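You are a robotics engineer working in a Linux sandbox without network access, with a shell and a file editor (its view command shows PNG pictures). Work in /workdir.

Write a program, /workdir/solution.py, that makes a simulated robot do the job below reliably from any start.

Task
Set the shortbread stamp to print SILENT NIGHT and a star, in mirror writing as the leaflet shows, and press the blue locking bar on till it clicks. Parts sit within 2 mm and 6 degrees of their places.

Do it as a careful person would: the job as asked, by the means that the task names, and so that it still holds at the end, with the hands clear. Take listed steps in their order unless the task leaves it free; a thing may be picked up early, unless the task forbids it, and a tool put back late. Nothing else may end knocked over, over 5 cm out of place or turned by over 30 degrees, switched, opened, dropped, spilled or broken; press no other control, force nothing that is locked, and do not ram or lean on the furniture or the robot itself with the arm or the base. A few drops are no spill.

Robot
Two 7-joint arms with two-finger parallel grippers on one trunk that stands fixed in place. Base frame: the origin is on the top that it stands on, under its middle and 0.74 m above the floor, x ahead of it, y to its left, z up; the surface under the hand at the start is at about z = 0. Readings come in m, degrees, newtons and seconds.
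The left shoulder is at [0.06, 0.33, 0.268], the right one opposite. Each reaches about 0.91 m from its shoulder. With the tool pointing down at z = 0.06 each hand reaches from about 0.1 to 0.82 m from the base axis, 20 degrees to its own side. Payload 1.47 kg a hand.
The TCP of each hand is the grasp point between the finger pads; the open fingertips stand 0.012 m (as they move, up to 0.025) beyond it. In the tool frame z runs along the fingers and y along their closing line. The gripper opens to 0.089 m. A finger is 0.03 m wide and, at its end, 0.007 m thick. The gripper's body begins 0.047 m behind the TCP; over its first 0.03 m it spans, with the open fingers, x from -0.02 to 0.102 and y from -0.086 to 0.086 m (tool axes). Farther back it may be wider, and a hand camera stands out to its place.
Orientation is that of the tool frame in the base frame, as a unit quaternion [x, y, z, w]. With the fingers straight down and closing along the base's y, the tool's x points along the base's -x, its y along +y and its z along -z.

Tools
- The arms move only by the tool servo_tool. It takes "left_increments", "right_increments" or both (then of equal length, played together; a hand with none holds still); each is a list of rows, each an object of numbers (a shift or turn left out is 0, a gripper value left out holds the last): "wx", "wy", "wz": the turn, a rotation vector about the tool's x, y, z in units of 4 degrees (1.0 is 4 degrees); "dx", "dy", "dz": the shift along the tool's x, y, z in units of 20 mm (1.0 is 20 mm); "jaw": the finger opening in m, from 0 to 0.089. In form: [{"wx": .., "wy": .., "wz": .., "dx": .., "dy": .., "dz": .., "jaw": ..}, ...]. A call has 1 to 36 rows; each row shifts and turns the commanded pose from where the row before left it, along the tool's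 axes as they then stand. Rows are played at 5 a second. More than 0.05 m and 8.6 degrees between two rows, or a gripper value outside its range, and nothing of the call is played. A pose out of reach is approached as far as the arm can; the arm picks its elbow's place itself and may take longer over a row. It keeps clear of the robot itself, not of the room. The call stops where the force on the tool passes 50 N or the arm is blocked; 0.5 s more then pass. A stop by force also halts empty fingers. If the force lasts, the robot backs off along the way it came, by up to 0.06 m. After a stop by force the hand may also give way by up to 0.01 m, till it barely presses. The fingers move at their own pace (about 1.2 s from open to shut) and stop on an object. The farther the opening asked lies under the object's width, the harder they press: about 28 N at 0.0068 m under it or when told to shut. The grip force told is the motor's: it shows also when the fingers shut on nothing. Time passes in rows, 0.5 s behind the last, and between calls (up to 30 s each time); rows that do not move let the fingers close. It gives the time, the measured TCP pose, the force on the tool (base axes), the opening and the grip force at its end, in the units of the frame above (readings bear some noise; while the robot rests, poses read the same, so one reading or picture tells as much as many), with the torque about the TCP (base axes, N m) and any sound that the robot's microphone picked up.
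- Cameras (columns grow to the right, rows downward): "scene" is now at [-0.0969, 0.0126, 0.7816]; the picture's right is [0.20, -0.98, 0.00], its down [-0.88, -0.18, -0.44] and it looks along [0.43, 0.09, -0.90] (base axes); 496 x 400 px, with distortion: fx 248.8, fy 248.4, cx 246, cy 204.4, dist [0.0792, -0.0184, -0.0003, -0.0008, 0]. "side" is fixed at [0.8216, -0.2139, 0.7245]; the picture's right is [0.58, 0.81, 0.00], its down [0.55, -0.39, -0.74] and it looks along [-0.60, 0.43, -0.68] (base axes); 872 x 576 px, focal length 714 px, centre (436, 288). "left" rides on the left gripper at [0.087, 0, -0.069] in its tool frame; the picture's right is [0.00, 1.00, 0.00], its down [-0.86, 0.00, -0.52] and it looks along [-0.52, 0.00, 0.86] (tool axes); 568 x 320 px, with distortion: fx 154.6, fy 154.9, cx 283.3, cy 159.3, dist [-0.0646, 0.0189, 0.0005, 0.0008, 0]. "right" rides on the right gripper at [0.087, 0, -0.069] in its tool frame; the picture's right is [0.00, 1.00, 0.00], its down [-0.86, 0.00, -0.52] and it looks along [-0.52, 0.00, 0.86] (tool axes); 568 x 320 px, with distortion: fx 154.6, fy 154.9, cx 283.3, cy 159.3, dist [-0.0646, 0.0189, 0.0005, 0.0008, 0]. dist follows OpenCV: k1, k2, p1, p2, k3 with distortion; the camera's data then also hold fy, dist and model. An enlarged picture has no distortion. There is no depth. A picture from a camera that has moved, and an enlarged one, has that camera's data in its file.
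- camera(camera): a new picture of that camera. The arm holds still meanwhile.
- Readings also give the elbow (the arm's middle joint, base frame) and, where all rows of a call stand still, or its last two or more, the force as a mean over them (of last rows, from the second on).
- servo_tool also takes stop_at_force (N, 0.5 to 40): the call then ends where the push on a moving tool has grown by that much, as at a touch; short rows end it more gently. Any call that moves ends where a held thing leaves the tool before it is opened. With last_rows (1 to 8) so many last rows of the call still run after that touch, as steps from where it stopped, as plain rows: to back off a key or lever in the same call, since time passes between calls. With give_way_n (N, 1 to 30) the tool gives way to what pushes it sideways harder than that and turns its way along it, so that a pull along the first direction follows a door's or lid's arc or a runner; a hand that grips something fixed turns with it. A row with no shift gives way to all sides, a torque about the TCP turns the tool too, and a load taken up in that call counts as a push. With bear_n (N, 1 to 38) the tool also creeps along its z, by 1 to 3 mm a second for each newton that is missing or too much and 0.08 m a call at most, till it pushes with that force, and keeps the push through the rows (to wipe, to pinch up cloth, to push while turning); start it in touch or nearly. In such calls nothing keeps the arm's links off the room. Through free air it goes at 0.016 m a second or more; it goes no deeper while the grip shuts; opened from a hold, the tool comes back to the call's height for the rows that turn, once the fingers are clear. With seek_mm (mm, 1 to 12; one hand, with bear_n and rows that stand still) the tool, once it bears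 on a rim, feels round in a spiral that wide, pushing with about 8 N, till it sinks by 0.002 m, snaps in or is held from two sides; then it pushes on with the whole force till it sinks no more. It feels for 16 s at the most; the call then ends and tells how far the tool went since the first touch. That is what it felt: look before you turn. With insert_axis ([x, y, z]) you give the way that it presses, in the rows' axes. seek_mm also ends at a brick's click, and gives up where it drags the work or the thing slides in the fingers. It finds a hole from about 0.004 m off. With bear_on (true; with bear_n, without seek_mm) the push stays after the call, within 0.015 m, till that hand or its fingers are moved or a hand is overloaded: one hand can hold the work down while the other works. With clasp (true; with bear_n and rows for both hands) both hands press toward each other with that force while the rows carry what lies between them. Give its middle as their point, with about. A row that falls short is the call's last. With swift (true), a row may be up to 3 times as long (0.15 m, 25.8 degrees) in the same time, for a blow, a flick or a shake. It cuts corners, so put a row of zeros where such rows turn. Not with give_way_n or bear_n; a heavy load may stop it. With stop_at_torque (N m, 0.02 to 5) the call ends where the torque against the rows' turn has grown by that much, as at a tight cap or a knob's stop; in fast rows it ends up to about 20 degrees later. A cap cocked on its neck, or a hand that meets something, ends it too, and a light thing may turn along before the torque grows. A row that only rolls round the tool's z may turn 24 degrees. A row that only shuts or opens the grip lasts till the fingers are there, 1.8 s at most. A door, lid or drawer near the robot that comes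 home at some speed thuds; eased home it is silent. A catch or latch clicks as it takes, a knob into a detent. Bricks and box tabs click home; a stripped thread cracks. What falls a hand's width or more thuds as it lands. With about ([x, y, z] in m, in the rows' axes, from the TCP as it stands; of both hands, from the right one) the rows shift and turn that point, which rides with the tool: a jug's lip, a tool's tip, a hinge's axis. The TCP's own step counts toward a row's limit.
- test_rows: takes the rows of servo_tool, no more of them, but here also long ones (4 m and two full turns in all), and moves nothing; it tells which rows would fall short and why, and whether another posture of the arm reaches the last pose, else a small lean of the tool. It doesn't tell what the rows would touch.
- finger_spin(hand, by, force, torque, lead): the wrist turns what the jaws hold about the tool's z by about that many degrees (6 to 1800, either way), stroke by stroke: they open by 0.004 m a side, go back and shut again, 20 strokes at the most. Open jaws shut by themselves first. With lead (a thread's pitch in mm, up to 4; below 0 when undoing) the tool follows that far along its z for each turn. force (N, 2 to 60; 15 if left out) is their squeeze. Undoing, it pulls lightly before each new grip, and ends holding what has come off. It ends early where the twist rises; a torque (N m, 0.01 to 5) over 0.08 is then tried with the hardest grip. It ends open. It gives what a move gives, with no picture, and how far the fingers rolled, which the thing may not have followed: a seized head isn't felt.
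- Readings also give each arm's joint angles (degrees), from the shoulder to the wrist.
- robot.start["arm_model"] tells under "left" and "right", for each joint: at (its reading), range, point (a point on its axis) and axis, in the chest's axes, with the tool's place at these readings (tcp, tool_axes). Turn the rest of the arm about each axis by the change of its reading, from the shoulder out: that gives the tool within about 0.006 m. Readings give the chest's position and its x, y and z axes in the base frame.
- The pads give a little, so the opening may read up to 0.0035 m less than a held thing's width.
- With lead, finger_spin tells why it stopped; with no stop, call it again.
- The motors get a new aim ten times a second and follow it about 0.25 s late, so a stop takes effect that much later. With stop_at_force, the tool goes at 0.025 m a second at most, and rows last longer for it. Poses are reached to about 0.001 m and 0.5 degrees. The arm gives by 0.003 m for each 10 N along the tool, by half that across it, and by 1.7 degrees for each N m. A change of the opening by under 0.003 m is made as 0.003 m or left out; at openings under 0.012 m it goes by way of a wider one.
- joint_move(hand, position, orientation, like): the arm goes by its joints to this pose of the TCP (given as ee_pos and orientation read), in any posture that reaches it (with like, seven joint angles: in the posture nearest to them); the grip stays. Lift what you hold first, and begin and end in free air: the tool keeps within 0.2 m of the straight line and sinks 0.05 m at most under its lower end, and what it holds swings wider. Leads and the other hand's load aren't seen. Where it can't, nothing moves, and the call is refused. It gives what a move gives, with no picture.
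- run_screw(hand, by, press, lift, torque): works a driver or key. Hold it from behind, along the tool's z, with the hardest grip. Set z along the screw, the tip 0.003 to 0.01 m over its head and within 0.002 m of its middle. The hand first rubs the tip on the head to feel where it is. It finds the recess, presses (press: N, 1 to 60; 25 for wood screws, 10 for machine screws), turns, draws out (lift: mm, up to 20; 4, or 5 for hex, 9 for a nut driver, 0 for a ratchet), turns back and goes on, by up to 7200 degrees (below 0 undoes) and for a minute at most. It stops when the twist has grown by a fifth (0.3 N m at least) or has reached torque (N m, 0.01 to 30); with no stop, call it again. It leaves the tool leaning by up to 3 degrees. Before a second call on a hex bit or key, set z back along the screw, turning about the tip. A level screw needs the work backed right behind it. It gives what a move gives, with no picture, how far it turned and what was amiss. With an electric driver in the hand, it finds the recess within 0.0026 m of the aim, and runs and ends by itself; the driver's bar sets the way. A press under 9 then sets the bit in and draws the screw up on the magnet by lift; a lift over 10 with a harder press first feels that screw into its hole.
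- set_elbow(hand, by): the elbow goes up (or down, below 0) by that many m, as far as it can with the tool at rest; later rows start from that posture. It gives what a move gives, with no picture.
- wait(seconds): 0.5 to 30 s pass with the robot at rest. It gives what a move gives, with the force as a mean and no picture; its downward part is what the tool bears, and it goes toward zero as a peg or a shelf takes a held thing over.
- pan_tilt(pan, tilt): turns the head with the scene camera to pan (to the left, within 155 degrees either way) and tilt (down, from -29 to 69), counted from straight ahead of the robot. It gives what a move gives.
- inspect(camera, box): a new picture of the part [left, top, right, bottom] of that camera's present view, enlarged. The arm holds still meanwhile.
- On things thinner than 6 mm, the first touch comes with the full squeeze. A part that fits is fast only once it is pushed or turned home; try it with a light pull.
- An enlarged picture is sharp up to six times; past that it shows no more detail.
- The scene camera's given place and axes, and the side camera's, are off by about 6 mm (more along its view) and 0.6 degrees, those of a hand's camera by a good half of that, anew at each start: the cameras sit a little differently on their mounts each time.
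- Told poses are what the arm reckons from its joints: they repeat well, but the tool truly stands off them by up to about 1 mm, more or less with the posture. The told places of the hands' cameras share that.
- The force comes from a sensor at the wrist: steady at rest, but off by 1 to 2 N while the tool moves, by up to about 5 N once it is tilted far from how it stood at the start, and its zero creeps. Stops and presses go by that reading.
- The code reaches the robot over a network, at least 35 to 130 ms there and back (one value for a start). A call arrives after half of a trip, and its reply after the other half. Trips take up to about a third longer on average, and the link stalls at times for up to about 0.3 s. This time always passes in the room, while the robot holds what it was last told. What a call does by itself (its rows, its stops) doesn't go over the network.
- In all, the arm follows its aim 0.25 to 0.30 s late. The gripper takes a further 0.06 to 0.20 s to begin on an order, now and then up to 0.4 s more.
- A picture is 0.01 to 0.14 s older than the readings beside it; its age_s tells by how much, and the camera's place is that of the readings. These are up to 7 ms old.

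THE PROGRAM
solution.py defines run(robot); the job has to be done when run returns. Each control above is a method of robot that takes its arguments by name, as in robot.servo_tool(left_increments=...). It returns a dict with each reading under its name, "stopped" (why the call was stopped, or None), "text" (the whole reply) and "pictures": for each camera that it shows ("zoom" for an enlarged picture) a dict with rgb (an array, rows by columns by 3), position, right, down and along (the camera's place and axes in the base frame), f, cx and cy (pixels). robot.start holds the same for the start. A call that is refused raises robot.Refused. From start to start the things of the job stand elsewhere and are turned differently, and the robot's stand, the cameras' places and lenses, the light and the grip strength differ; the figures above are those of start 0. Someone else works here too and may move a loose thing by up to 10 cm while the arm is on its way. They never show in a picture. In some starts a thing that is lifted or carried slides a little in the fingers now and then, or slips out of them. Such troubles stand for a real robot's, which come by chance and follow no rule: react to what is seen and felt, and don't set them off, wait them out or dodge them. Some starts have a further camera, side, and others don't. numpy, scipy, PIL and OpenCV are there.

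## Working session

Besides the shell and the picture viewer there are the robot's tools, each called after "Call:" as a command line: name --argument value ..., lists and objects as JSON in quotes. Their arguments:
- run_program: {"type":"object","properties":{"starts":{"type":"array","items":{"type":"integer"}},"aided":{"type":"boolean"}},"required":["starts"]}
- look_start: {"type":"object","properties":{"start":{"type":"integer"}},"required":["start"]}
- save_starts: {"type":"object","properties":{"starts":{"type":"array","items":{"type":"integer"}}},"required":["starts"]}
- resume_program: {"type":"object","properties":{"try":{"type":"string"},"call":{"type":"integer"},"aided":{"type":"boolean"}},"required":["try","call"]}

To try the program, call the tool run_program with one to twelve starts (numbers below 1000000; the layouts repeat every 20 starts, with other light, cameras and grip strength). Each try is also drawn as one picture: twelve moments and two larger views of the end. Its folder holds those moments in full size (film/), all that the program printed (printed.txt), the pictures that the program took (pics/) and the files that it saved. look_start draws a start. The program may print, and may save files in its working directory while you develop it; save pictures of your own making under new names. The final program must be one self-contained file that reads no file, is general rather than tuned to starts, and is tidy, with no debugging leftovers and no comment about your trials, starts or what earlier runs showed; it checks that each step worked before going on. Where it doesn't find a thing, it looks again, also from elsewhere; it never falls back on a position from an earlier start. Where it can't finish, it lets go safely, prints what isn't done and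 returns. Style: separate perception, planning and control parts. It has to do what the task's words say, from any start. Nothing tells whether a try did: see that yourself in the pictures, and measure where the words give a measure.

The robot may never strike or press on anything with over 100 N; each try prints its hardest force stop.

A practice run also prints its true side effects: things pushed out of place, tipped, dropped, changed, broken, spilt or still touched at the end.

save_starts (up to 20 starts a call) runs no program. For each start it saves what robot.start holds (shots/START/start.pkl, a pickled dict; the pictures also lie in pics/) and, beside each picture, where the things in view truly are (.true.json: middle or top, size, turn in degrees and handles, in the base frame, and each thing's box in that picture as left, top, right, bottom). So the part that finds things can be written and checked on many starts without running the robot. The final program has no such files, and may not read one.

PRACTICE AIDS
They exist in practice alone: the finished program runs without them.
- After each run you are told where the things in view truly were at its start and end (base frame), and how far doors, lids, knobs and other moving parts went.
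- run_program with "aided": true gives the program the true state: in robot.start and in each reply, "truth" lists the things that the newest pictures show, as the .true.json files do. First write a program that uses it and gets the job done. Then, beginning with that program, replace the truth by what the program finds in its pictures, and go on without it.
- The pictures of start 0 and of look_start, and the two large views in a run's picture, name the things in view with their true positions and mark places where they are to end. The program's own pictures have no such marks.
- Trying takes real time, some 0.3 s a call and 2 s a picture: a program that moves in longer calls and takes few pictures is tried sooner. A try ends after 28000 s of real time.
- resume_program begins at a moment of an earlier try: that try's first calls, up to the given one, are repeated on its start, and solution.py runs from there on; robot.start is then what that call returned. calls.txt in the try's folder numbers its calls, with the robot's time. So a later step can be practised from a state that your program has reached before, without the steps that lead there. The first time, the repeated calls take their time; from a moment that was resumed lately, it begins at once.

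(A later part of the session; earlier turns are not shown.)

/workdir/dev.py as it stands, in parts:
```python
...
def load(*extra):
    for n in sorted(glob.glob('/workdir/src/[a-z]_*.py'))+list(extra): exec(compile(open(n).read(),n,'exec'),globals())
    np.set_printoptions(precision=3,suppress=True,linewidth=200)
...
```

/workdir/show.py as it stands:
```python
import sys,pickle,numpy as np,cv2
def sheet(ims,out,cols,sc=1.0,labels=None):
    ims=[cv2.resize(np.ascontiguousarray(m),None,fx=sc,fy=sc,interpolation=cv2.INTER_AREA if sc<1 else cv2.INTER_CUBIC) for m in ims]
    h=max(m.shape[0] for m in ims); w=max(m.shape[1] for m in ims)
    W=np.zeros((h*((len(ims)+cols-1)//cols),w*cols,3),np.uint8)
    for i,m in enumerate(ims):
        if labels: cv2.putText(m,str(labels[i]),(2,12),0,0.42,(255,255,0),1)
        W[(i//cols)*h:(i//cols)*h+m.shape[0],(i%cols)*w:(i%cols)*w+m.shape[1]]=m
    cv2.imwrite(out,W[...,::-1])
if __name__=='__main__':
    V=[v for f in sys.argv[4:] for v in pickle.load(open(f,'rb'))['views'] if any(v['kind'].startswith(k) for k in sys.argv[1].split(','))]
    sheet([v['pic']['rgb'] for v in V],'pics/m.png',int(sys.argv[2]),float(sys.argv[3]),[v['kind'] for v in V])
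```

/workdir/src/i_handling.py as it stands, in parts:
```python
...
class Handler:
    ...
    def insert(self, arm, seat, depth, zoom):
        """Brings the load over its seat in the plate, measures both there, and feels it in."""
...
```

Call:
run_program --starts '[200,201,202,203,204,205,206,207,208,209,210,211]'

```text
start 200: the program ran to its end; ended at 656 s after 437 calls; force stops 0; side effects: none; picture: runs/024_start200/film.png
truly, at the start (base frame, m): stamp plate middle [0.232, 0.161, 0.024], turned 29.0 degrees; letter s tile middle [0.155, -0.12, 0.017], turned 133.0 degrees; letter i tile middle [0.404, 0.394, 0.021], turned -97.0 degrees; letter l tile middle [0.288, 0.468, 0.021], turned -179.0 degrees; letter e tile middle [0.358, 0.314, 0.021], turned -42.0 degrees; letter n tile middle [0.226, -0.024, 0.021], turned 26.0 degrees; letter t tile middle [0.406, 0.268, 0.021], turned -159.0 degrees; letter n tile middle [0.304, -0.223, 0.01], turned 99.0 degrees; letter i tile middle [0.17, 0.422, 0.021], turned 64.0 degrees; letter g tile middle [0.415, -0.06, 0.021], turned 81.0 degrees; letter h tile middle [0.271, 0.324, 0.021], turned -120.0 degrees; letter t tile middle [0.352, 0.425, 0.021], turned -86.0 degrees; star tile middle [0.203, -0.168, 0.021], turned -25.0 degrees; locking bar middle [0.4, 0.15, 0.025], turned -90.0 degrees; letter j tile middle [0.334, 0.01, 0.021], turned -175.0 degrees; shortbread stamp leaflet middle [0.564, 0.128, 0.133], turned -91.0 degrees
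truly, at the end (base frame, m): stamp plate middle [0.233, 0.161, 0.024], turned 29.0 degrees; letter s tile middle [0.277, 0.227, 0.031], turned -150.0 degrees; letter i tile middle [0.252, 0.213, 0.031], turned -150.0 degrees; letter l tile middle [0.228, 0.2, 0.031], turned 30.0 degrees; letter e tile middle [0.203, 0.186, 0.031], turned 30.0 degrees; letter n tile middle [0.18, 0.172, 0.031], turned 29.0 degrees; letter t tile middle [0.155, 0.158, 0.031], turned 29.0 degrees; letter n tile middle [0.312, 0.164, 0.031], turned 29.0 degrees; letter i tile middle [0.288, 0.15, 0.031], turned 29.0 degrees; letter g tile middle [0.263, 0.136, 0.031], turned 30.0 degrees; letter h tile middle [0.239, 0.123, 0.031], turned -151.0 degrees; letter t tile middle [0.215, 0.11, 0.031], turned 30.0 degrees; star tile middle [0.19, 0.096, 0.031], turned 29.0 degrees; locking bar middle [0.233, 0.161, 0.033], turned -151.0 degrees
Trouble: the right arm did not get through: stopped (right hand): the held thing left the tool; the commanded pose is now the measured one.
The stamp is set and its bar has clicked home.

start 201: the program ran to its end; ended at 499 s after 320 calls; force stops 0; side effects: none; picture: runs/024_start201/film.png
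truly, at the start (base frame, m): stamp plate middle [0.237, -0.055, 0.024], turned -133.0 degrees; letter s tile middle [0.376, -0.385, 0.021], turned 21.0 degrees; letter i tile middle [0.343, 0.2, 0.021], turned 125.0 degrees; letter l tile middle [0.293, 0.252, 0.021], turned 36.0 degrees; letter e tile middle [0.413, 0.159, 0.021], turned -136.0 degrees; letter n tile middle [0.19, -0.251, 0.021], turned 72.0 degrees; letter t tile middle [0.348, 0.097, 0.021], turned -18.0 degrees; letter n tile middle [0.237, -0.373, 0.021], turned -162.0 degrees; letter i tile middle [0.274, 0.2, 0.021], turned -171.0 degrees; letter g tile middle [0.388, -0.224, 0.021], turned -10.0 degrees; letter h tile middle [0.217, 0.158, 0.021], turned -116.0 degrees; letter t tile middle [0.248, 0.11, 0.021], turned 144.0 degrees; star tile middle [0.386, -0.326, 0.021], turned 10.0 degrees; locking bar middle [0.396, -0.059, 0.025], turned -91.0 degrees; shortbread stamp leaflet middle [0.562, -0.094, 0.133], turned -90.0 degrees; letter j tile middle [0.327, -0.198, 0.021], turned -177.0 degrees
truly, at the end (base frame, m): stamp plate middle [0.237, -0.054, 0.024], turned -133.0 degrees; letter s tile middle [0.215, -0.13, 0.031], turned 47.0 degrees; letter i tile middle [0.235, -0.109, 0.031], turned 47.0 degrees; letter l tile middle [0.254, -0.088, 0.031], turned -133.0 degrees; letter e tile middle [0.273, -0.068, 0.031], turned -133.0 degrees; letter n tile middle [0.292, -0.047, 0.031], turned 48.0 degrees; letter t tile middle [0.239, 0.001, 0.031], turned -133.0 degrees; letter n tile middle [0.163, -0.081, 0.031], turned -133.0 degrees; letter i tile middle [0.182, -0.06, 0.031], turned -133.0 degrees; letter g tile middle [0.201, -0.04, 0.031], turned -133.0 degrees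; letter h tile middle [0.219, -0.019, 0.031], turned -133.0 degrees; letter t tile middle [0.311, -0.027, 0.031], turned -133.0 degrees; star tile middle [0.258, 0.022, 0.031], turned 47.0 degrees; locking bar middle [0.237, -0.054, 0.033], turned -133.0 degrees; letter y tile middle [0.263, -0.312, 0.021], turned -12.0 degrees; letter o tile middle [0.265, -0.196, 0.021], turned -173.0 degrees
Trouble: a tile is not where it was.
The stamp is set and its bar has clicked home.

start 202: the program ran to its end; ended at 513 s after 340 calls; force stops 0; side effects: none; picture: runs/024_start202/film.png
truly, at the start (base frame, m): stamp plate middle [0.265, 0.05, 0.024], turned -90.0 degrees; letter s tile middle [0.132, -0.17, 0.011], turned 79.0 degrees; letter i tile middle [0.34, 0.361, 0.021], turned 170.0 degrees; letter l tile middle [0.248, 0.18, 0.021], turned 67.0 degrees; letter e tile middle [0.401, 0.262, 0.021], turned -11.0 degrees; letter n tile middle [0.257, -0.161, 0.021], turned 31.0 degrees; letter t tile middle [0.383, -0.068, 0.021], turned 21.0 degrees; letter n tile middle [0.271, -0.269, 0.021], turned 137.0 degrees; letter i tile middle [0.224, 0.312, 0.021], turned -111.0 degrees; letter g tile middle [0.303, -0.164, 0.021], turned -96.0 degrees; letter h tile middle [0.316, 0.292, 0.021], turned -79.0 degrees; letter t tile middle [0.171, -0.037, 0.021], turned 122.0 degrees; star tile middle [0.392, -0.205, 0.021], turned 55.0 degrees; locking bar middle [0.411, 0.13, 0.022], turned 76.0 degrees; shortbread stamp leaflet middle [0.578, 0.054, 0.133], turned -89.0 degrees; green work board middle [0.305, 0.05, 0.009], turned -90.0 degrees
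truly, at the end (base frame, m): stamp plate middle [0.265, 0.051, 0.024], turned -90.0 degrees; letter s tile middle [0.301, -0.019, 0.031], turned 90.0 degrees; letter i tile middle [0.301, 0.009, 0.031], turned 90.0 degrees; letter l tile middle [0.301, 0.037, 0.031], turned -90.0 degrees; letter e tile middle [0.301, 0.065, 0.031], turned -90.0 degrees; letter n tile middle [0.301, 0.093, 0.031], turned 90.0 degrees; letter t tile middle [0.301, 0.121, 0.031], turned -91.0 degrees; letter n tile middle [0.229, -0.019, 0.031], turned 89.0 degrees; letter i tile middle [0.229, 0.009, 0.031], turned -90.0 degrees; letter g tile middle [0.229, 0.037, 0.031], turned -90.0 degrees; letter h tile middle [0.229, 0.065, 0.031], turned -91.0 degrees; letter t tile middle [0.229, 0.093, 0.031], turned -90.0 degrees; star tile middle [0.229, 0.121, 0.031], turned 90.0 degrees; locking bar middle [0.265, 0.051, 0.033], turned 90.0 degrees; letter y tile middle [0.272, -0.206, 0.021], turned -10.0 degrees
Trouble: a tile is not where it was.
The stamp is set and its bar has clicked home.

start 203: the program ran to its end; ended at 578 s after 361 calls; force stops 0; side effects: none; picture: runs/024_start203/film.png
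truly, at the start (base frame, m): stamp plate middle [0.244, 0.012, 0.024], turned 4.0 degrees; letter s tile middle [0.148, -0.118, 0.015], turned -87.0 degrees; letter i tile middle [0.176, 0.302, 0.021], turned -164.0 degrees; letter l tile middle [0.262, 0.191, 0.021], turned 62.0 degrees; letter e tile middle [0.415, 0.241, 0.021], turned -126.0 degrees; letter n tile middle [0.424, -0.229, 0.021], turned -79.0 degrees; letter t tile middle [0.406, 0.165, 0.021], turned 98.0 degrees; letter n tile middle [0.374, -0.19, 0.021], turned 175.0 degrees; letter i tile middle [0.317, 0.296, 0.021], turned -34.0 degrees; letter g tile middle [0.43, -0.086, 0.021], turned -12.0 degrees; letter h tile middle [0.336, 0.376, 0.021], turned 105.0 degrees; letter t tile middle [0.275, 0.388, 0.021], turned -108.0 degrees; star tile middle [0.227, -0.125, 0.021], turned 171.0 degrees; locking bar middle [0.4, 0.051, 0.025], turned -91.0 degrees; shortbread stamp leaflet middle [0.578, -0.026, 0.133], turned -89.0 degrees; letter j tile middle [0.33, -0.088, 0.021], turned -177.0 degrees
truly, at the end (base frame, m): stamp plate middle [0.244, 0.011, 0.024], turned 4.0 degrees; letter s tile middle [0.311, 0.052, 0.031], turned 4.0 degrees; letter i tile middle [0.289, -0.022, 0.031], turned -176.0 degrees; letter l tile middle [0.256, 0.048, 0.031], turned 4.0 degrees; letter e tile middle [0.228, 0.046, 0.031], turned 4.0 degrees; letter n tile middle [0.199, 0.044, 0.031], turned 4.0 degrees; letter t tile middle [0.172, 0.042, 0.031], turned 4.0 degrees; letter n tile middle [0.316, -0.019, 0.031], turned -176.0 degrees; letter i tile middle [0.283, 0.05, 0.031], turned 4.0 degrees; letter g tile middle [0.261, -0.023, 0.031], turned 4.0 degrees; letter h tile middle [0.232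, -0.026, 0.031], turned 4.0 degrees; letter t tile middle [0.204, -0.027, 0.031], turned 4.0 degrees; star tile middle [0.176, -0.029, 0.031], turned -176.0 degrees; locking bar middle [0.244, 0.011, 0.033], turned -176.0 degrees; letter y tile middle [0.266, -0.202, 0.021], turned -12.0 degrees
Trouble: a tile is not where it was.
The stamp is set and its bar has clicked home.

start 204: the program ran to its end; ended at 522 s after 338 calls; force stops 0; side effects: none; picture: runs/024_start204/film.png
truly, at the start (base frame, m): stamp plate middle [0.223, 0.073, 0.024], turned -173.0 degrees; letter s tile middle [0.349, -0.247, 0.021], turned 171.0 degrees; letter i tile middle [0.282, 0.354, 0.021], turned 13.0 degrees; letter l tile middle [0.219, 0.177, 0.021], turned 11.0 degrees; letter e tile middle [0.391, 0.173, 0.021], turned 62.0 degrees; letter n tile middle [0.296, -0.277, 0.021], turned -113.0 degrees; letter t tile middle [0.384, 0.119, 0.021], turned -176.0 degrees; letter n tile middle [0.37, -0.199, 0.021], turned 86.0 degrees; letter i tile middle [0.387, 0.279, 0.021], turned -137.0 degrees; letter g tile middle [0.315, -0.046, 0.021], turned 141.0 degrees; letter h tile middle [0.241, 0.416, 0.015], turned -13.0 degrees; letter t tile middle [0.277, 0.294, 0.021], turned -28.0 degrees; star tile middle [0.13, -0.135, 0.01], turned -17.0 degrees; locking bar middle [0.407, -0.057, 0.021], turned 103.0 degrees; letter j tile middle [0.334, -0.09, 0.021], turned -175.0 degrees; letter o tile middle [0.272, -0.09, 0.021], turned -172.0 degrees
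truly, at the end (base frame, m): stamp plate middle [0.226, 0.073, 0.024], turned -172.0 degrees; letter s tile middle [0.161, 0.028, 0.031], turned -172.0 degrees; letter i tile middle [0.179, 0.103, 0.031], turned 8.0 degrees; letter l tile middle [0.217, 0.035, 0.031], turned -171.0 degrees; letter e tile middle [0.244, 0.039, 0.031], turned -173.0 degrees; letter n tile middle [0.272, 0.043, 0.031], turned 8.0 degrees; letter t tile middle [0.3, 0.047, 0.031], turned -172.0 degrees; letter n tile middle [0.151, 0.099, 0.031], turned -172.0 degrees; letter i tile middle [0.189, 0.032, 0.031], turned -172.0 degrees; letter g tile middle [0.207, 0.107, 0.031], turned -172.0 degrees; letter h tile middle [0.234, 0.111, 0.031], turned 8.0 degrees; letter t tile middle [0.263, 0.114, 0.031], turned -172.0 degrees; star tile middle [0.29, 0.119, 0.031], turned -172.0 degrees; locking bar middle [0.226, 0.073, 0.033], turned 8.0 degrees; letter y tile middle [0.272, -0.206, 0.021], turned -10.0 degrees
The stamp is set and its bar has clicked home.

start 205: the program ran to its end; ended at 553 s after 370 calls; force stops 0; side effects: none; picture: runs/024_start205/film.png
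truly, at the start (base frame, m): stamp plate middle [0.266, 0.006, 0.024], turned -90.0 degrees; letter s tile middle [0.343, -0.285, 0.021], turned 105.0 degrees; letter i tile middle [0.34, 0.271, 0.021], turned -26.0 degrees; letter l tile middle [0.15, 0.183, 0.015], turned 65.0 degrees; letter e tile middle [0.411, 0.17, 0.021], turned -47.0 degrees; letter n tile middle [0.337, -0.227, 0.021], turned 54.0 degrees; letter t tile middle [0.417, 0.107, 0.021], turned 50.0 degrees; letter n tile middle [0.372, -0.339, 0.021], turned 87.0 degrees; letter i tile middle [0.276, 0.31, 0.021], turned 111.0 degrees; letter g tile middle [0.348, -0.176, 0.021], turned -67.0 degrees; letter h tile middle [0.156, 0.223, 0.017], turned 45.0 degrees; letter t tile middle [0.384, 0.247, 0.021], turned -161.0 degrees; star tile middle [0.198, -0.298, 0.021], turned 37.0 degrees; locking bar middle [0.413, -0.063, 0.023], turned -81.0 degrees; shortbread stamp leaflet middle [0.579, -0.024, 0.133], turned -91.0 degrees; green work board middle [0.306, 0.006, 0.009], turned -90.0 degrees
truly, at the end (base frame, m): stamp plate middle [0.267, 0.006, 0.024], turned -90.0 degrees; letter s tile middle [0.303, -0.063, 0.031], turned 91.0 degrees; letter i tile middle [0.302, -0.036, 0.031], turned -90.0 degrees; letter l tile middle [0.303, -0.007, 0.031], turned -90.0 degrees; letter e tile middle [0.303, 0.021, 0.031], turned -90.0 degrees; letter n tile middle [0.303, 0.049, 0.031], turned 90.0 degrees; letter t tile middle [0.23, 0.049, 0.031], turned -90.0 degrees; letter n tile middle [0.231, -0.063, 0.031], turned 90.0 degrees; letter i tile middle [0.23, -0.035, 0.031], turned 90.0 degrees; letter g tile middle [0.23, -0.008, 0.031], turned -90.0 degrees; letter h tile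 middle [0.231, 0.02, 0.031], turned -90.0 degrees; letter t tile middle [0.303, 0.076, 0.031], turned -90.0 degrees; star tile middle [0.231, 0.077, 0.031], turned 91.0 degrees; locking bar middle [0.267, 0.006, 0.033], turned -90.0 degrees; letter y tile middle [0.274, -0.25, 0.021], turned -10.0 degrees
Trouble: the plate is not where it was.
The stamp is set and its bar has clicked home.

start 206: the program ran to its end; ended at 590 s after 394 calls; force stops 0; side effects: none; picture: runs/024_start206/film.png
truly, at the start (base frame, m): stamp plate middle [0.248, -0.044, 0.024], turned -92.0 degrees; letter s tile middle [0.309, -0.344, 0.021], turned 112.0 degrees; letter i tile middle [0.236, 0.269, 0.021], turned 85.0 degrees; letter l tile middle [0.145, 0.215, 0.015], turned -2.0 degrees; letter e tile middle [0.387, 0.167, 0.021], turned 1.0 degrees; letter n tile middle [0.312, -0.426, 0.01], turned -123.0 degrees; letter t tile middle [0.33, 0.119, 0.021], turned 88.0 degrees; letter n tile middle [0.188, -0.371, 0.021], turned -138.0 degrees; letter i tile middle [0.234, 0.139, 0.021], turned 37.0 degrees; letter g tile middle [0.293, -0.254, 0.021], turned -60.0 degrees; letter h tile middle [0.32, 0.221, 0.021], turned -26.0 degrees; letter t tile middle [0.159, 0.12, 0.021], turned 75.0 degrees; star tile middle [0.194, -0.324, 0.021], turned -17.0 degrees; locking bar middle [0.383, -0.049, 0.025], turned -92.0 degrees; letter j tile middle [0.313, -0.186, 0.021], turned -177.0 degrees; shortbread stamp leaflet middle [0.566, -0.055, 0.133], turned -92.0 degrees
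truly, at the end (base frame, m): stamp plate middle [0.249, -0.046, 0.024], turned -91.0 degrees; letter s tile middle [0.283, -0.117, 0.031], turned -91.0 degrees; letter i tile middle [0.212, -0.087, 0.031], turned 89.0 degrees; letter l tile middle [0.284, -0.061, 0.031], turned -91.0 degrees; letter e tile middle [0.285, -0.033, 0.031], turned -91.0 degrees; letter n tile middle [0.286, -0.005, 0.031], turned 89.0 degrees; letter t tile middle [0.213, -0.003, 0.031], turned -91.0 degrees; letter n tile middle [0.211, -0.115, 0.031], turned -91.0 degrees; letter i tile middle [0.283, -0.089, 0.031], turned 88.0 degrees; letter g tile middle [0.212, -0.059, 0.031], turned -91.0 degrees; letter h tile middle [0.213, -0.031, 0.031], turned -91.0 degrees; letter t tile middle [0.286, 0.023, 0.031], turned -92.0 degrees; star tile middle [0.214, 0.024, 0.031], turned 89.0 degrees; locking bar middle [0.249, -0.046, 0.033], turned -91.0 degrees; letter y tile middle [0.247, -0.3, 0.021], turned -12.0 degrees; letter j tile middle [0.313, -0.186, 0.021], turned -177.0 degrees
Trouble: the right arm did not get through: stopped (right hand): the held thing left the tool; the commanded pose is now the measured one.
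The stamp is set and its bar has clicked home.

start 207: the program ran to its end; ended at 633 s after 421 calls; force stops 0; side effects: none; picture: runs/024_start207/film.png
truly, at the start (base frame, m): stamp plate middle [0.249, -0.052, 0.024], turned -90.0 degrees; letter s tile middle [0.43, -0.304, 0.021], turned 46.0 degrees; letter i tile middle [0.385, 0.202, 0.021], turned 12.0 degrees; letter l tile middle [0.169, 0.203, 0.021], turned 44.0 degrees; letter e tile middle [0.438, 0.049, 0.021], turned 64.0 degrees; letter n tile middle [0.177, -0.245, 0.021], turned 35.0 degrees; letter t tile middle [0.363, 0.016, 0.021], turned -113.0 degrees; letter n tile middle [0.272, -0.359, 0.021], turned -84.0 degrees; letter i tile middle [0.234, 0.143, 0.021], turned 48.0 degrees; letter g tile middle [0.284, -0.252, 0.021], turned 142.0 degrees; letter h tile middle [0.138, 0.129, 0.011], turned -80.0 degrees; letter t tile middle [0.242, 0.087, 0.021], turned 114.0 degrees; star tile middle [0.135, -0.156, 0.011], turned 63.0 degrees; locking bar middle [0.409, -0.115, 0.023], turned -81.0 degrees; shortbread stamp leaflet middle [0.57, -0.05, 0.133], turned -90.0 degrees; green work board middle [0.305, -0.054, 0.009], turned -90.0 degrees
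truly, at the end (base frame, m): stamp plate middle [0.25, -0.054, 0.024], turned -90.0 degrees; letter s tile middle [0.286, -0.124, 0.031], turned 91.0 degrees; letter i tile middle [0.214, -0.096, 0.031], turned -89.0 degrees; letter l tile middle [0.286, -0.068, 0.031], turned -90.0 degrees; letter e tile middle [0.286, -0.04, 0.031], turned -90.0 degrees; letter n tile middle [0.286, -0.012, 0.031], turned 90.0 degrees; letter t tile middle [0.285, 0.016, 0.031], turned -90.0 degrees; letter n tile middle [0.214, -0.124, 0.031], turned -89.0 degrees; letter i tile middle [0.286, -0.096, 0.031], turned 90.0 degrees; letter g tile middle [0.214, -0.068, 0.031], turned -89.0 degrees; letter h tile middle [0.213, -0.04, 0.031], turned -89.0 degrees; letter t tile middle [0.214, -0.012, 0.031], turned -90.0 degrees; star tile middle [0.213, 0.016, 0.031], turned 90.0 degrees; locking bar middle [0.25, -0.054, 0.033], turned -90.0 degrees; letter y tile middle [0.273, -0.31, 0.021], turned -10.0 degrees; letter o tile middle [0.273, -0.194, 0.021], turned -172.0 degrees
Trouble: the left arm did not get through: stopped (left hand): the held thing left the tool; the commanded pose is now the measured one.
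The stamp is set and its bar has clicked home.

start 208: the program ran to its end; ended at 507 s after 331 calls; force stops 0; side effects: none; picture: runs/024_start208/film.png
truly, at the start (base frame, m): stamp plate middle [0.265, 0.1, 0.024], turned -90.0 degrees; letter s tile middle [0.213, -0.196, 0.021], turned -179.0 degrees; letter i tile middle [0.183, 0.246, 0.021], turned 9.0 degrees; letter l tile middle [0.262, 0.354, 0.021], turned 133.0 degrees; letter e tile middle [0.417, 0.242, 0.021], turned 125.0 degrees; letter n tile middle [0.167, -0.015, 0.021], turned -155.0 degrees; letter t tile middle [0.412, 0.293, 0.021], turned -106.0 degrees; letter n tile middle [0.169, -0.097, 0.021], turned 111.0 degrees; letter i tile middle [0.318, 0.429, 0.021], turned 153.0 degrees; letter g tile middle [0.295, -0.099, 0.021], turned 40.0 degrees; letter h tile middle [0.175, 0.368, 0.021], turned 25.0 degrees; letter t tile middle [0.24, 0.449, 0.021], turned -18.0 degrees; star tile middle [0.32, -0.148, 0.021], turned -14.0 degrees; locking bar middle [0.4, 0.1, 0.025], turned -90.0 degrees; shortbread stamp leaflet middle [0.582, 0.16, 0.133], turned -88.0 degrees; letter j tile middle [0.334, -0.04, 0.021], turned -175.0 degrees
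truly, at the end (base frame, m): stamp plate middle [0.265, 0.1, 0.024], turned -90.0 degrees; letter s tile middle [0.301, 0.03, 0.031], turned -89.0 degrees; letter i tile middle [0.228, 0.058, 0.031], turned -90.0 degrees; letter l tile middle [0.3, 0.086, 0.031], turned -90.0 degrees; letter e tile middle [0.3, 0.114, 0.031], turned -90.0 degrees; letter n tile middle [0.301, 0.142, 0.031], turned -90.0 degrees; letter t tile middle [0.301, 0.17, 0.031], turned -90.0 degrees; letter n tile middle [0.229, 0.03, 0.031], turned 90.0 degrees; letter i tile middle [0.301, 0.058, 0.031], turned 90.0 degrees; letter g tile middle [0.228, 0.086, 0.031], turned -90.0 degrees; letter h tile middle [0.228, 0.114, 0.031], turned -90.0 degrees; letter t tile middle [0.228, 0.142, 0.031], turned -90.0 degrees; star tile middle [0.229, 0.17, 0.031], turned 91.0 degrees; locking bar middle [0.265, 0.1, 0.033], turned -90.0 degrees; letter y tile middle [0.272, -0.156, 0.021], turned -10.0 degrees
The stamp is set and its bar has clicked home.

start 209: the program ran to its end; ended at 588 s after 384 calls; force stops 0; side effects: none; picture: runs/024_start209/film.png
truly, at the start (base frame, m): stamp plate middle [0.222, -0.072, 0.024], turned -159.0 degrees; letter s tile middle [0.279, -0.39, 0.021], turned 134.0 degrees; letter i tile middle [0.255, 0.088, 0.021], turned 49.0 degrees; letter l tile middle [0.149, 0.188, 0.015], turned 83.0 degrees; letter e tile middle [0.395, 0.113, 0.021], turned 88.0 degrees; letter n tile middle [0.197, -0.336, 0.021], turned 168.0 degrees; letter t tile middle [0.365, 0.06, 0.021], turned -21.0 degrees; letter n tile middle [0.443, -0.271, 0.021], turned -51.0 degrees; letter i tile middle [0.139, 0.135, 0.011], turned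 -104.0 degrees; letter g tile middle [0.294, -0.253, 0.021], turned -18.0 degrees; letter h tile middle [0.278, 0.241, 0.021], turned -126.0 degrees; letter t tile middle [0.332, 0.237, 0.021], turned 94.0 degrees; star tile middle [0.194, -0.428, 0.011], turned 170.0 degrees; locking bar middle [0.4, -0.05, 0.025], turned -90.0 degrees; shortbread stamp leaflet middle [0.57, -0.05, 0.133], turned -90.0 degrees; green work board middle [0.305, -0.05, 0.009], turned -90.0 degrees
truly, at the end (base frame, m): stamp plate middle [0.222, -0.072, 0.024], turned -159.0 degrees; letter s tile middle [0.169, -0.13, 0.031], turned -159.0 degrees; letter i tile middle [0.196, -0.12, 0.031], turned 21.0 degrees; letter l tile middle [0.221, -0.11, 0.031], turned -159.0 degrees; letter e tile middle [0.248, -0.1, 0.031], turned -159.0 degrees; letter n tile middle [0.144, -0.063, 0.031], turned -159.0 degrees; letter t tile middle [0.249, -0.024, 0.031], turned -159.0 degrees; letter n tile middle [0.274, -0.091, 0.031], turned 21.0 degrees; letter i tile middle [0.171, -0.053, 0.031], turned -160.0 degrees; letter g tile middle [0.197, -0.043, 0.031], turned -160.0 degrees; letter h tile middle [0.223, -0.034, 0.031], turned -159.0 degrees; letter t tile middle [0.301, -0.081, 0.031], turned -159.0 degrees; star tile middle [0.275, -0.014, 0.031], turned -160.0 degrees; locking bar middle [0.222, -0.072, 0.033], turned 20.0 degrees; letter y tile middle [0.272, -0.306, 0.021], turned -10.0 degrees; letter o tile middle [0.272, -0.19, 0.021], turned -172.0 degrees
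The stamp is set and its bar has clicked home.

start 210: the program ran to its end; ended at 559 s after 380 calls; force stops 0; side effects: none; picture: runs/024_start210/film.png
truly, at the start (base frame, m): stamp plate middle [0.265, 0.0, 0.024], turned -90.0 degrees; letter s tile middle [0.339, -0.346, 0.021], turned 134.0 degrees; letter i tile middle [0.166, 0.249, 0.021], turned 39.0 degrees; letter l tile middle [0.174, 0.194, 0.021], turned -177.0 degrees; letter e tile middle [0.382, 0.184, 0.021], turned 47.0 degrees; letter n tile middle [0.276, -0.212, 0.021], turned -9.0 degrees; letter t tile middle [0.318, 0.14, 0.021], turned -89.0 degrees; letter n tile middle [0.201, -0.264, 0.021], turned -98.0 degrees; letter i tile middle [0.211, 0.264, 0.021], turned 41.0 degrees; letter g tile middle [0.434, -0.217, 0.021], turned 93.0 degrees; letter h tile middle [0.217, 0.217, 0.021], turned 88.0 degrees; letter t tile middle [0.253, 0.311, 0.021], turned 122.0 degrees; star tile middle [0.139, -0.186, 0.01], turned 176.0 degrees; locking bar middle [0.4, 0.0, 0.025], turned -90.0 degrees; letter j tile middle [0.334, -0.14, 0.021], turned -175.0 degrees; shortbread stamp leaflet middle [0.581, 0.028, 0.133], turned -91.0 degrees
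truly, at the end (base frame, m): stamp plate middle [0.265, -0.001, 0.024], turned -90.0 degrees; letter s tile middle [0.301, -0.071, 0.031], turned -90.0 degrees; letter i tile middle [0.301, -0.042, 0.031], turned -90.0 degrees; letter l tile middle [0.301, -0.014, 0.031], turned -90.0 degrees; letter e tile middle [0.301, 0.014, 0.031], turned -90.0 degrees; letter n tile middle [0.301, 0.041, 0.031], turned 90.0 degrees; letter t tile middle [0.301, 0.07, 0.031], turned -90.0 degrees; letter n tile middle [0.229, -0.07, 0.031], turned -89.0 degrees; letter i tile middle [0.229, -0.042, 0.031], turned -90.0 degrees; letter g tile middle [0.229, -0.014, 0.031], turned -89.0 degrees; letter h tile middle [0.229, 0.013, 0.031], turned 91.0 degrees; letter t tile middle [0.229, 0.041, 0.031], turned -90.0 degrees; star tile middle [0.229, 0.069, 0.031], turned -90.0 degrees; locking bar middle [0.265, -0.001, 0.033], turned -90.0 degrees; letter y tile middle [0.272, -0.256, 0.021], turned -10.0 degrees
The stamp is set and its bar has clicked home.

start 211: the program ran to its end; ended at 550 s after 372 calls; force stops 0; side effects: none; picture: runs/024_start211/film.png
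truly, at the start (base frame, m): stamp plate middle [0.267, 0.061, 0.024], turned -90.0 degrees; letter s tile middle [0.14, -0.121, 0.01], turned 159.0 degrees; letter i tile middle [0.316, 0.333, 0.021], turned 55.0 degrees; letter l tile middle [0.173, 0.309, 0.021], turned 178.0 degrees; letter e tile middle [0.32, 0.268, 0.021], turned 160.0 degrees; letter n tile middle [0.378, -0.215, 0.021], turned -19.0 degrees; letter t tile middle [0.336, 0.201, 0.021], turned -85.0 degrees; letter n tile middle [0.232, -0.25, 0.021], turned -47.0 degrees; letter i tile middle [0.242, 0.376, 0.021], turned -1.0 degrees; letter g tile middle [0.407, -0.138, 0.021], turned -110.0 degrees; letter h tile middle [0.277, 0.199, 0.021], turned 6.0 degrees; letter t tile middle [0.38, 0.339, 0.021], turned 96.0 degrees; star tile middle [0.307, -0.251, 0.021], turned -110.0 degrees; locking bar middle [0.412, 0.159, 0.022], turned 80.0 degrees; shortbread stamp leaflet middle [0.575, 0.063, 0.133], turned -88.0 degrees; letter j tile middle [0.337, -0.079, 0.021], turned -175.0 degrees
truly, at the end (base frame, m): stamp plate middle [0.268, 0.06, 0.024], turned -90.0 degrees; letter s tile middle [0.305, -0.01, 0.031], turned -90.0 degrees; letter i tile middle [0.304, 0.019, 0.031], turned 91.0 degrees; letter l tile middle [0.304, 0.046, 0.031], turned -90.0 degrees; letter e tile middle [0.303, 0.074, 0.031], turned -90.0 degrees; letter n tile middle [0.303, 0.102, 0.031], turned 90.0 degrees; letter t tile middle [0.303, 0.13, 0.031], turned -90.0 degrees; letter n tile middle [0.232, -0.01, 0.031], turned -90.0 degrees; letter i tile middle [0.232, 0.018, 0.031], turned -90.0 degrees; letter g tile middle [0.232, 0.046, 0.031], turned -90.0 degrees; letter h tile middle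 [0.232, 0.074, 0.031], turned -90.0 degrees; letter t tile middle [0.231, 0.102, 0.031], turned -89.0 degrees; star tile middle [0.231, 0.13, 0.031], turned -90.0 degrees; locking bar middle [0.268, 0.06, 0.033], turned 90.0 degrees; letter y tile middle [0.276, -0.196, 0.021], turned -10.0 degrees
Trouble: the fingers did not get hold of the part.
The stamp is set and its bar has clicked home.
```

```bash
cd /workdir; ls runs/024_start200 runs/024_start200/film; head -c 600 runs/024_start200/calls.txt; sed -n 1,12p /tmp/t126.txt | cut -c1-200
```

```text
runs/024_start200:
calls.txt
film
film.png
pics
printed.txt
solution.py

runs/024_start200/film:
00_0s.png
01_26s.png
02_72s.png
03_98s.png
04_125s.png
05_163s.png
06_215s.png
07_267s.png
08_334s.png
09_414s.png
10_542s.png
11_656s.png
1 4.3 s joint_move
2 5.9 s servo_tool
3 8.6 s joint_move
4 10.2 s servo_tool
5 13.2 s joint_move
6 15.8 s joint_move
7 15.8 s inspect
8 15.9 s inspect
9 20.2 s joint_move
10 20.3 s inspect
11 23.5 s joint_move
12 23.6 s inspect
13 26.2 s joint_move
14 26.2 s inspect
15 29.5 s joint_move
16 29.5 s inspect
17 36.1 s joint_move
18 36.1 s inspect
19 36.2 s inspect
20 36.3 s inspect
21 36.3 s inspect
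22 36.4 s inspect
23 36.4 s inspect
24 39.2 s joint_move
25 42.0 s joint_move
26 44.5 s joint_move
27 44.6 s inspect
28 46.5 s joint_move
29 46.6 s inspect
30 50.7 s joint_move
31 50.8 s inspect
32 54. 16   35s fit_mount n4 rms 0.13
 33   61s fit_mount n4 rms 0.22
 40   68s find_bar (384 -48 18.1 | h88 t0)
 40   68s find_tiles *EGHIIJNOSTY doubtful [(315, -417), (160, 119), (150, 213)] clutter 3
 44   81s study_tile [151. 214.  22.] -> None (152 215 7.0 | h-3 t37)
 51   92s study_tile [ 315. -418.   22.] -> None (317 -416 12.0 | h-123 t100)
 53   98s track_tile S (311 -343 10.0 | h111 t0) None
 53   98s >>> Trouble: a tile is not where it was.
 73  116s find_bar (383 -48 19.2 | h88 t1)
 73  116s find_tiles *EGHIIJNOSTY doubtful [(315, -410), (160, 119), (151, 213)] clutter 4
 77  129s study_tile [152. 214.  22.] -> None (153 215 7.1 | h-3 t40)
 84  141s study_tile [ 315. -410.   22.] -> None
```

View /workdir/runs/024_start200/film.png

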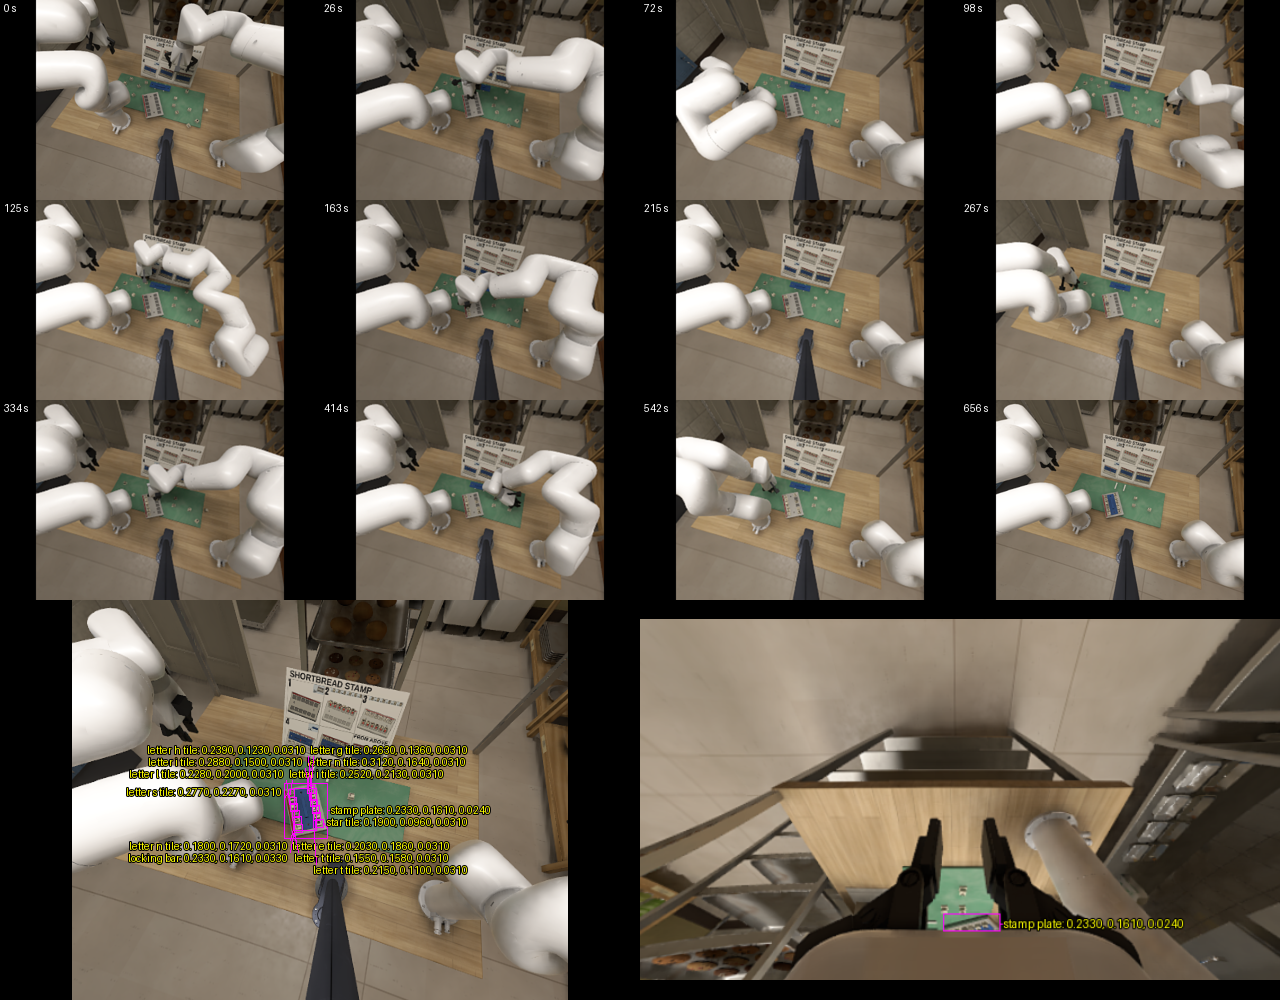

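```bash
cd /workdir; ls runs/024_start205/pics | head -5; ls runs/024_start205/pics | wc -l; python3 - <<'E'
import re
for r in ('205','211'):
    L=[l.split() for l in open(f'runs/024_start{r}/calls.txt')]
    s=''.join({'joint_move':'J','servo_tool':'s','inspect':'i','test_rows':'t'}.get(l[3],'?') for l in L)
    print(r,s)
    for m in re.finditer(r'i{4,}',s): print('   survey-like at',m.start()+1,L[m.start()][1],len(m.group()))
E
sed -n 1,60p dev.py
```

```text
000_left.json
000_left.png
000_right.json
000_right.png
000_scene.json
218
205 JsJsJJiiJiJiJiJiJiiiiiiJJJiJiJiJiJiiiiiiJiJiJiJiJJiJitssssJiissssssiJitssssJiisssssiJJitssssJiisssssiJitssssJiisssssiJitssssJiisssssiJitssssJssssJiJitssssJiisssssiJitssssJiisssssiJJitssssJiissssssiJitssssJiisssssiJJitssssJJssssJiJitssssJiisssssiJitssssJssssJiJitssssJiisssssiJJitssssJssssJiJitssssJiiJssssJiiJiiiiiiJJJJiiiiiiJJJitssssJiisssssiJiiJsitssssJiisssssssssJs
   survey-like at 18 42.2 6
   survey-like at 35 67.6 6
   survey-like at 310 466.9 6
   survey-like at 320 479.4 6
211 JsJsJJiiJiJiJiJiJiiiiiiJJJiJiJiJiJiiiiiiJiJiJiJitssssJiissssssiJitssssJiissssssiJitsssssJiiJiiiiiiJJJJiiiiiiJiJiJJiJJitssssJiisssssiJJsitssssJssssJiJsitssssJiissssssiJJiJitssssJssssJiJitssssJiisssssiJitssssJssssJiJitssssJiissssssiJitssssJiissssssiJitssssJiisssssiJJitssssJiisssssiJitssssJiissssssiJJJitssssJiissssssiJitssssJssssJiJitssssJiissssssiJiiJsitssssJiisssssssssJs
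   survey-like at 18 40.4 6
   survey-like at 35 65.6 6
   survey-like at 93 149.1 6
   survey-like at 103 160.8 6
import pickle,glob,time,sys,os
from show import sheet
def load(*extra):
    for n in sorted(glob.glob('/workdir/src/[a-z]_*.py'))+list(extra): exec(compile(open(n).read(),n,'exec'),globals())
    np.set_printoptions(precision=3,suppress=True,linewidth=200)
def draw(view,shape,pose,sc=1,im=None,col=(255,0,0)):
    if im is None: im=cv2.resize(np.clip(view.rgb,0,255).astype('u1'),None,fx=sc,fy=sc,interpolation=cv2.INTER_CUBIC)
    _,_,px,_=visible_edges(view,shape,pose)
    for p in (px+0.5)*sc-0.5: cv2.circle(im,(int(p[0]*16),int(p[1]*16)),12,col,-1,cv2.LINE_AA,4)
    return im
def read(run,most=900):
    d=glob.glob(f'/workdir/runs/{run}*')[0] if not os.path.isdir(run) else run
    f=open(d+'/rec.pk','rb'); start=pickle.load(f); calls=[]
    while len(calls)<most:
        try: calls.append(pickle.load(f))
        except Exception: break
    return start,calls
class Diverged(BaseException): pass
class Replay:
    class Refused(Exception): pass
    def __init__(s,run,strict=False): s.start,s.calls=read(run); s.k=0; s.strict=strict
    def __getattr__(s,name):
        def call(**a):
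            if s.k>=len(s.calls): raise Diverged('end')
            n,b,r=s.calls[s.k]
            if n!=name or (set(a)!=set(b)): raise Diverged(f'{s.k}: {name} vs {n}')
            s.k+=1
            if isinstance(r,str): raise s.Refused(r)
            return r
        return call
def zooms(calls): return [(k,a['camera'],r['pictures']['zoom']) for k,(n,a,r) in enumerate(calls) if n=='inspect']
def rel(A,B): D=inverse(A)@B; return np.r_[D[:3,3]*1e3,rotvec(D)]
```

```bash
cd /workdir; ls runs/024_start205/pics | grep png | sed -n 84,100p | tr '\n' ' '; echo; ls runs/024_start211/pics | grep png | sed -n 28,42p | tr '\n' ' '; sed -n 296,310p runs/024_start205/calls.txt; sed -n 80,92p runs/024_start211/calls.txt; cat show.py
```

```text
334_zoom.png 341_zoom.png 342_zoom.png 350_zoom.png 351_zoom.png 353_zoom.png 354_zoom.png 355_zoom.png 356_zoom.png 357_zoom.png 358_zoom.png 363_zoom.png 364_zoom.png 365_zoom.png 366_zoom.png 367_zoom.png 369_zoom.png 
055_zoom.png 058_zoom.png 061_zoom.png 069_zoom.png 070_zoom.png 079_zoom.png 081_zoom.png 090_zoom.png 091_zoom.png 099_zoom.png 101_zoom.png 111_zoom.png 112_zoom.png 114_zoom.png 115_zoom.png 296 447.2 s servo_tool
297 448.4 s servo_tool
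298 451.2 s joint_move
299 451.3 s inspect
300 451.4 s inspect
301 453.5 s joint_move
302 455.7 s servo_tool
303 458.2 s servo_tool
304 459.4 s servo_tool
305 461.1 s servo_tool
306 463.4 s joint_move
307 463.5 s inspect
308 463.6 s inspect
309 466.9 s joint_move
310 466.9 s inspect
80 133.7 s inspect
81 136.1 s joint_move
82 136.1 s inspect
83 136.4 s test_rows
84 138.2 s servo_tool
85 139.9 s servo_tool
86 141.1 s servo_tool
87 142.3 s servo_tool
88 144.0 s servo_tool
89 145.8 s joint_move
90 145.9 s inspect
91 145.9 s inspect
92 149.0 s joint_move
import sys,pickle,numpy as np,cv2
def sheet(ims,out,cols,sc=1.0,labels=None):
    ims=[cv2.resize(np.ascontiguousarray(m),None,fx=sc,fy=sc,interpolation=cv2.INTER_AREA if sc<1 else cv2.INTER_CUBIC) for m in ims]
    h=max(m.shape[0] for m in ims); w=max(m.shape[1] for m in ims)
    W=np.zeros((h*((len(ims)+cols-1)//cols),w*cols,3),np.uint8)
    for i,m in enumerate(ims):
        if labels: cv2.putText(m,str(labels[i]),(2,12),0,0.42,(255,255,0),1)
        W[(i//cols)*h:(i//cols)*h+m.shape[0],(i%cols)*w:(i%cols)*w+m.shape[1]]=m
    cv2.imwrite(out,W[...,::-1])
if __name__=='__main__':
    V=[v for f in sys.argv[4:] for v in pickle.load(open(f,'rb'))['views'] if any(v['kind'].startswith(k) for k in sys.argv[1].split(','))]
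    sheet([v['pic']['rgb'] for v in V],'pics/m.png',int(sys.argv[2]),float(sys.argv[3]),[v['kind'] for v in V])
```

```bash
cd /workdir; python3 - <<'E'
import cv2
from show import sheet
n=[('205',k) for k in (334,341,342,350,351)]+[('211',k) for k in (99,101,111,112)]
import os
print([f for f in sorted(os.listdir('runs/024_start211/pics')) if f.endswith('png')][24:48])
sheet([cv2.imread(f'runs/024_start{r}/pics/{k:03d}_zoom.png')[...,::-1] for r,k in n],'pics/m.png',3,0.75,[f'{r} {k}' for r,k in n])
E
```

```text
['049_zoom.png', '050_zoom.png', '053_zoom.png', '055_zoom.png', '058_zoom.png', '061_zoom.png', '069_zoom.png', '070_zoom.png', '079_zoom.png', '081_zoom.png', '090_zoom.png', '091_zoom.png', '099_zoom.png', '101_zoom.png', '111_zoom.png', '112_zoom.png', '114_zoom.png', '115_zoom.png', '116_zoom.png', '117_zoom.png', '118_zoom.png', '119_zoom.png', '125_zoom.png', '126_zoom.png']
```

View /workdir/pics/m.png

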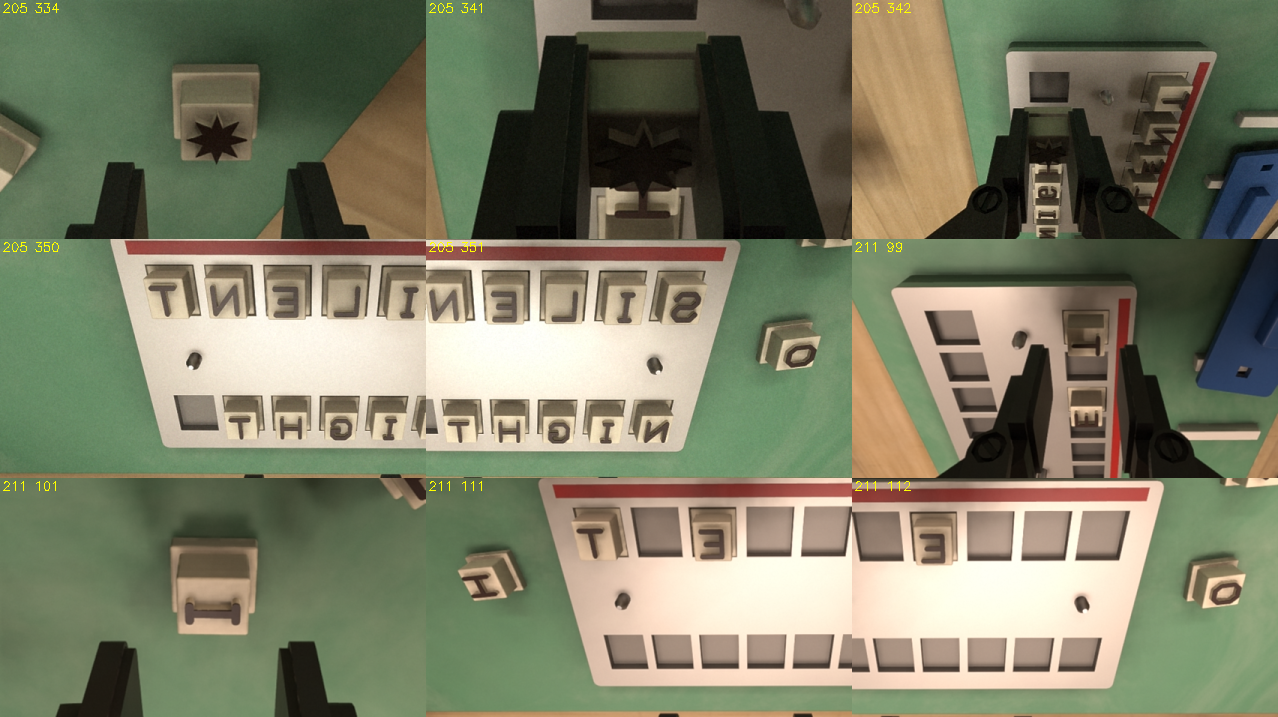

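```bash
cd /workdir; cat runs/024_start205/pics/342_zoom.json; echo; cat > t_205.py <<'E'
import dev; dev.load(); from dev import *
import json
def pic(run,k):
    b=f'/workdir/runs/{run}/pics/{k:03d}_zoom'; j=json.load(open(b+'.json'))
    p=dict(j); p['rgb']=cv2.imread(b+'.png')[...,::-1].copy()
    return p
if __name__=='__main__':
    print(pic('024_start205',342).keys())
E
python3 t_205.py; python3 - <<'E'
import cv2,sys
sys.path.insert(0,'/workdir')
from show import sheet
import os
fs=[f for f in sorted(os.listdir('/workdir/runs/024_start211/pics')) if f.endswith('zoom.png')]
print(fs[:60])
E
```

```text
{"position": [0.2287, 0.1627, 0.1629], "right": [1.0, -0.0006, 0.0015], "down": [-0.0013, -0.8571, 0.5151], "along": [0.0009, -0.5151, -0.8571], "f": 338.7, "cx": 250.8, "cy": 108.2, "age_s": 0.117}
dict_keys(['position', 'right', 'down', 'along', 'f', 'cx', 'cy', 'age_s', 'rgb'])
['010_zoom.png', '011_zoom.png', '014_zoom.png', '016_zoom.png', '019_zoom.png', '021_zoom.png', '024_zoom.png', '025_zoom.png', '026_zoom.png', '027_zoom.png', '028_zoom.png', '029_zoom.png', '034_zoom.png', '037_zoom.png', '039_zoom.png', '042_zoom.png', '045_zoom.png', '046_zoom.png', '047_zoom.png', '048_zoom.png', '049_zoom.png', '050_zoom.png', '053_zoom.png', '055_zoom.png', '058_zoom.png', '061_zoom.png', '069_zoom.png', '070_zoom.png', '079_zoom.png', '081_zoom.png', '090_zoom.png', '091_zoom.png', '099_zoom.png', '101_zoom.png', '111_zoom.png', '112_zoom.png', '114_zoom.png', '115_zoom.png', '116_zoom.png', '117_zoom.png', '118_zoom.png', '119_zoom.png', '125_zoom.png', '126_zoom.png', '127_zoom.png', '128_zoom.png', '129_zoom.png', '130_zoom.png', '133_zoom.png', '135_zoom.png', '139_zoom.png', '142_zoom.png', '150_zoom.png', '151_zoom.png', '158_zoom.png', '162_zoom.png', '176_zoom.png',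 '179_zoom.png', '187_zoom.png', '188_zoom.png']
```

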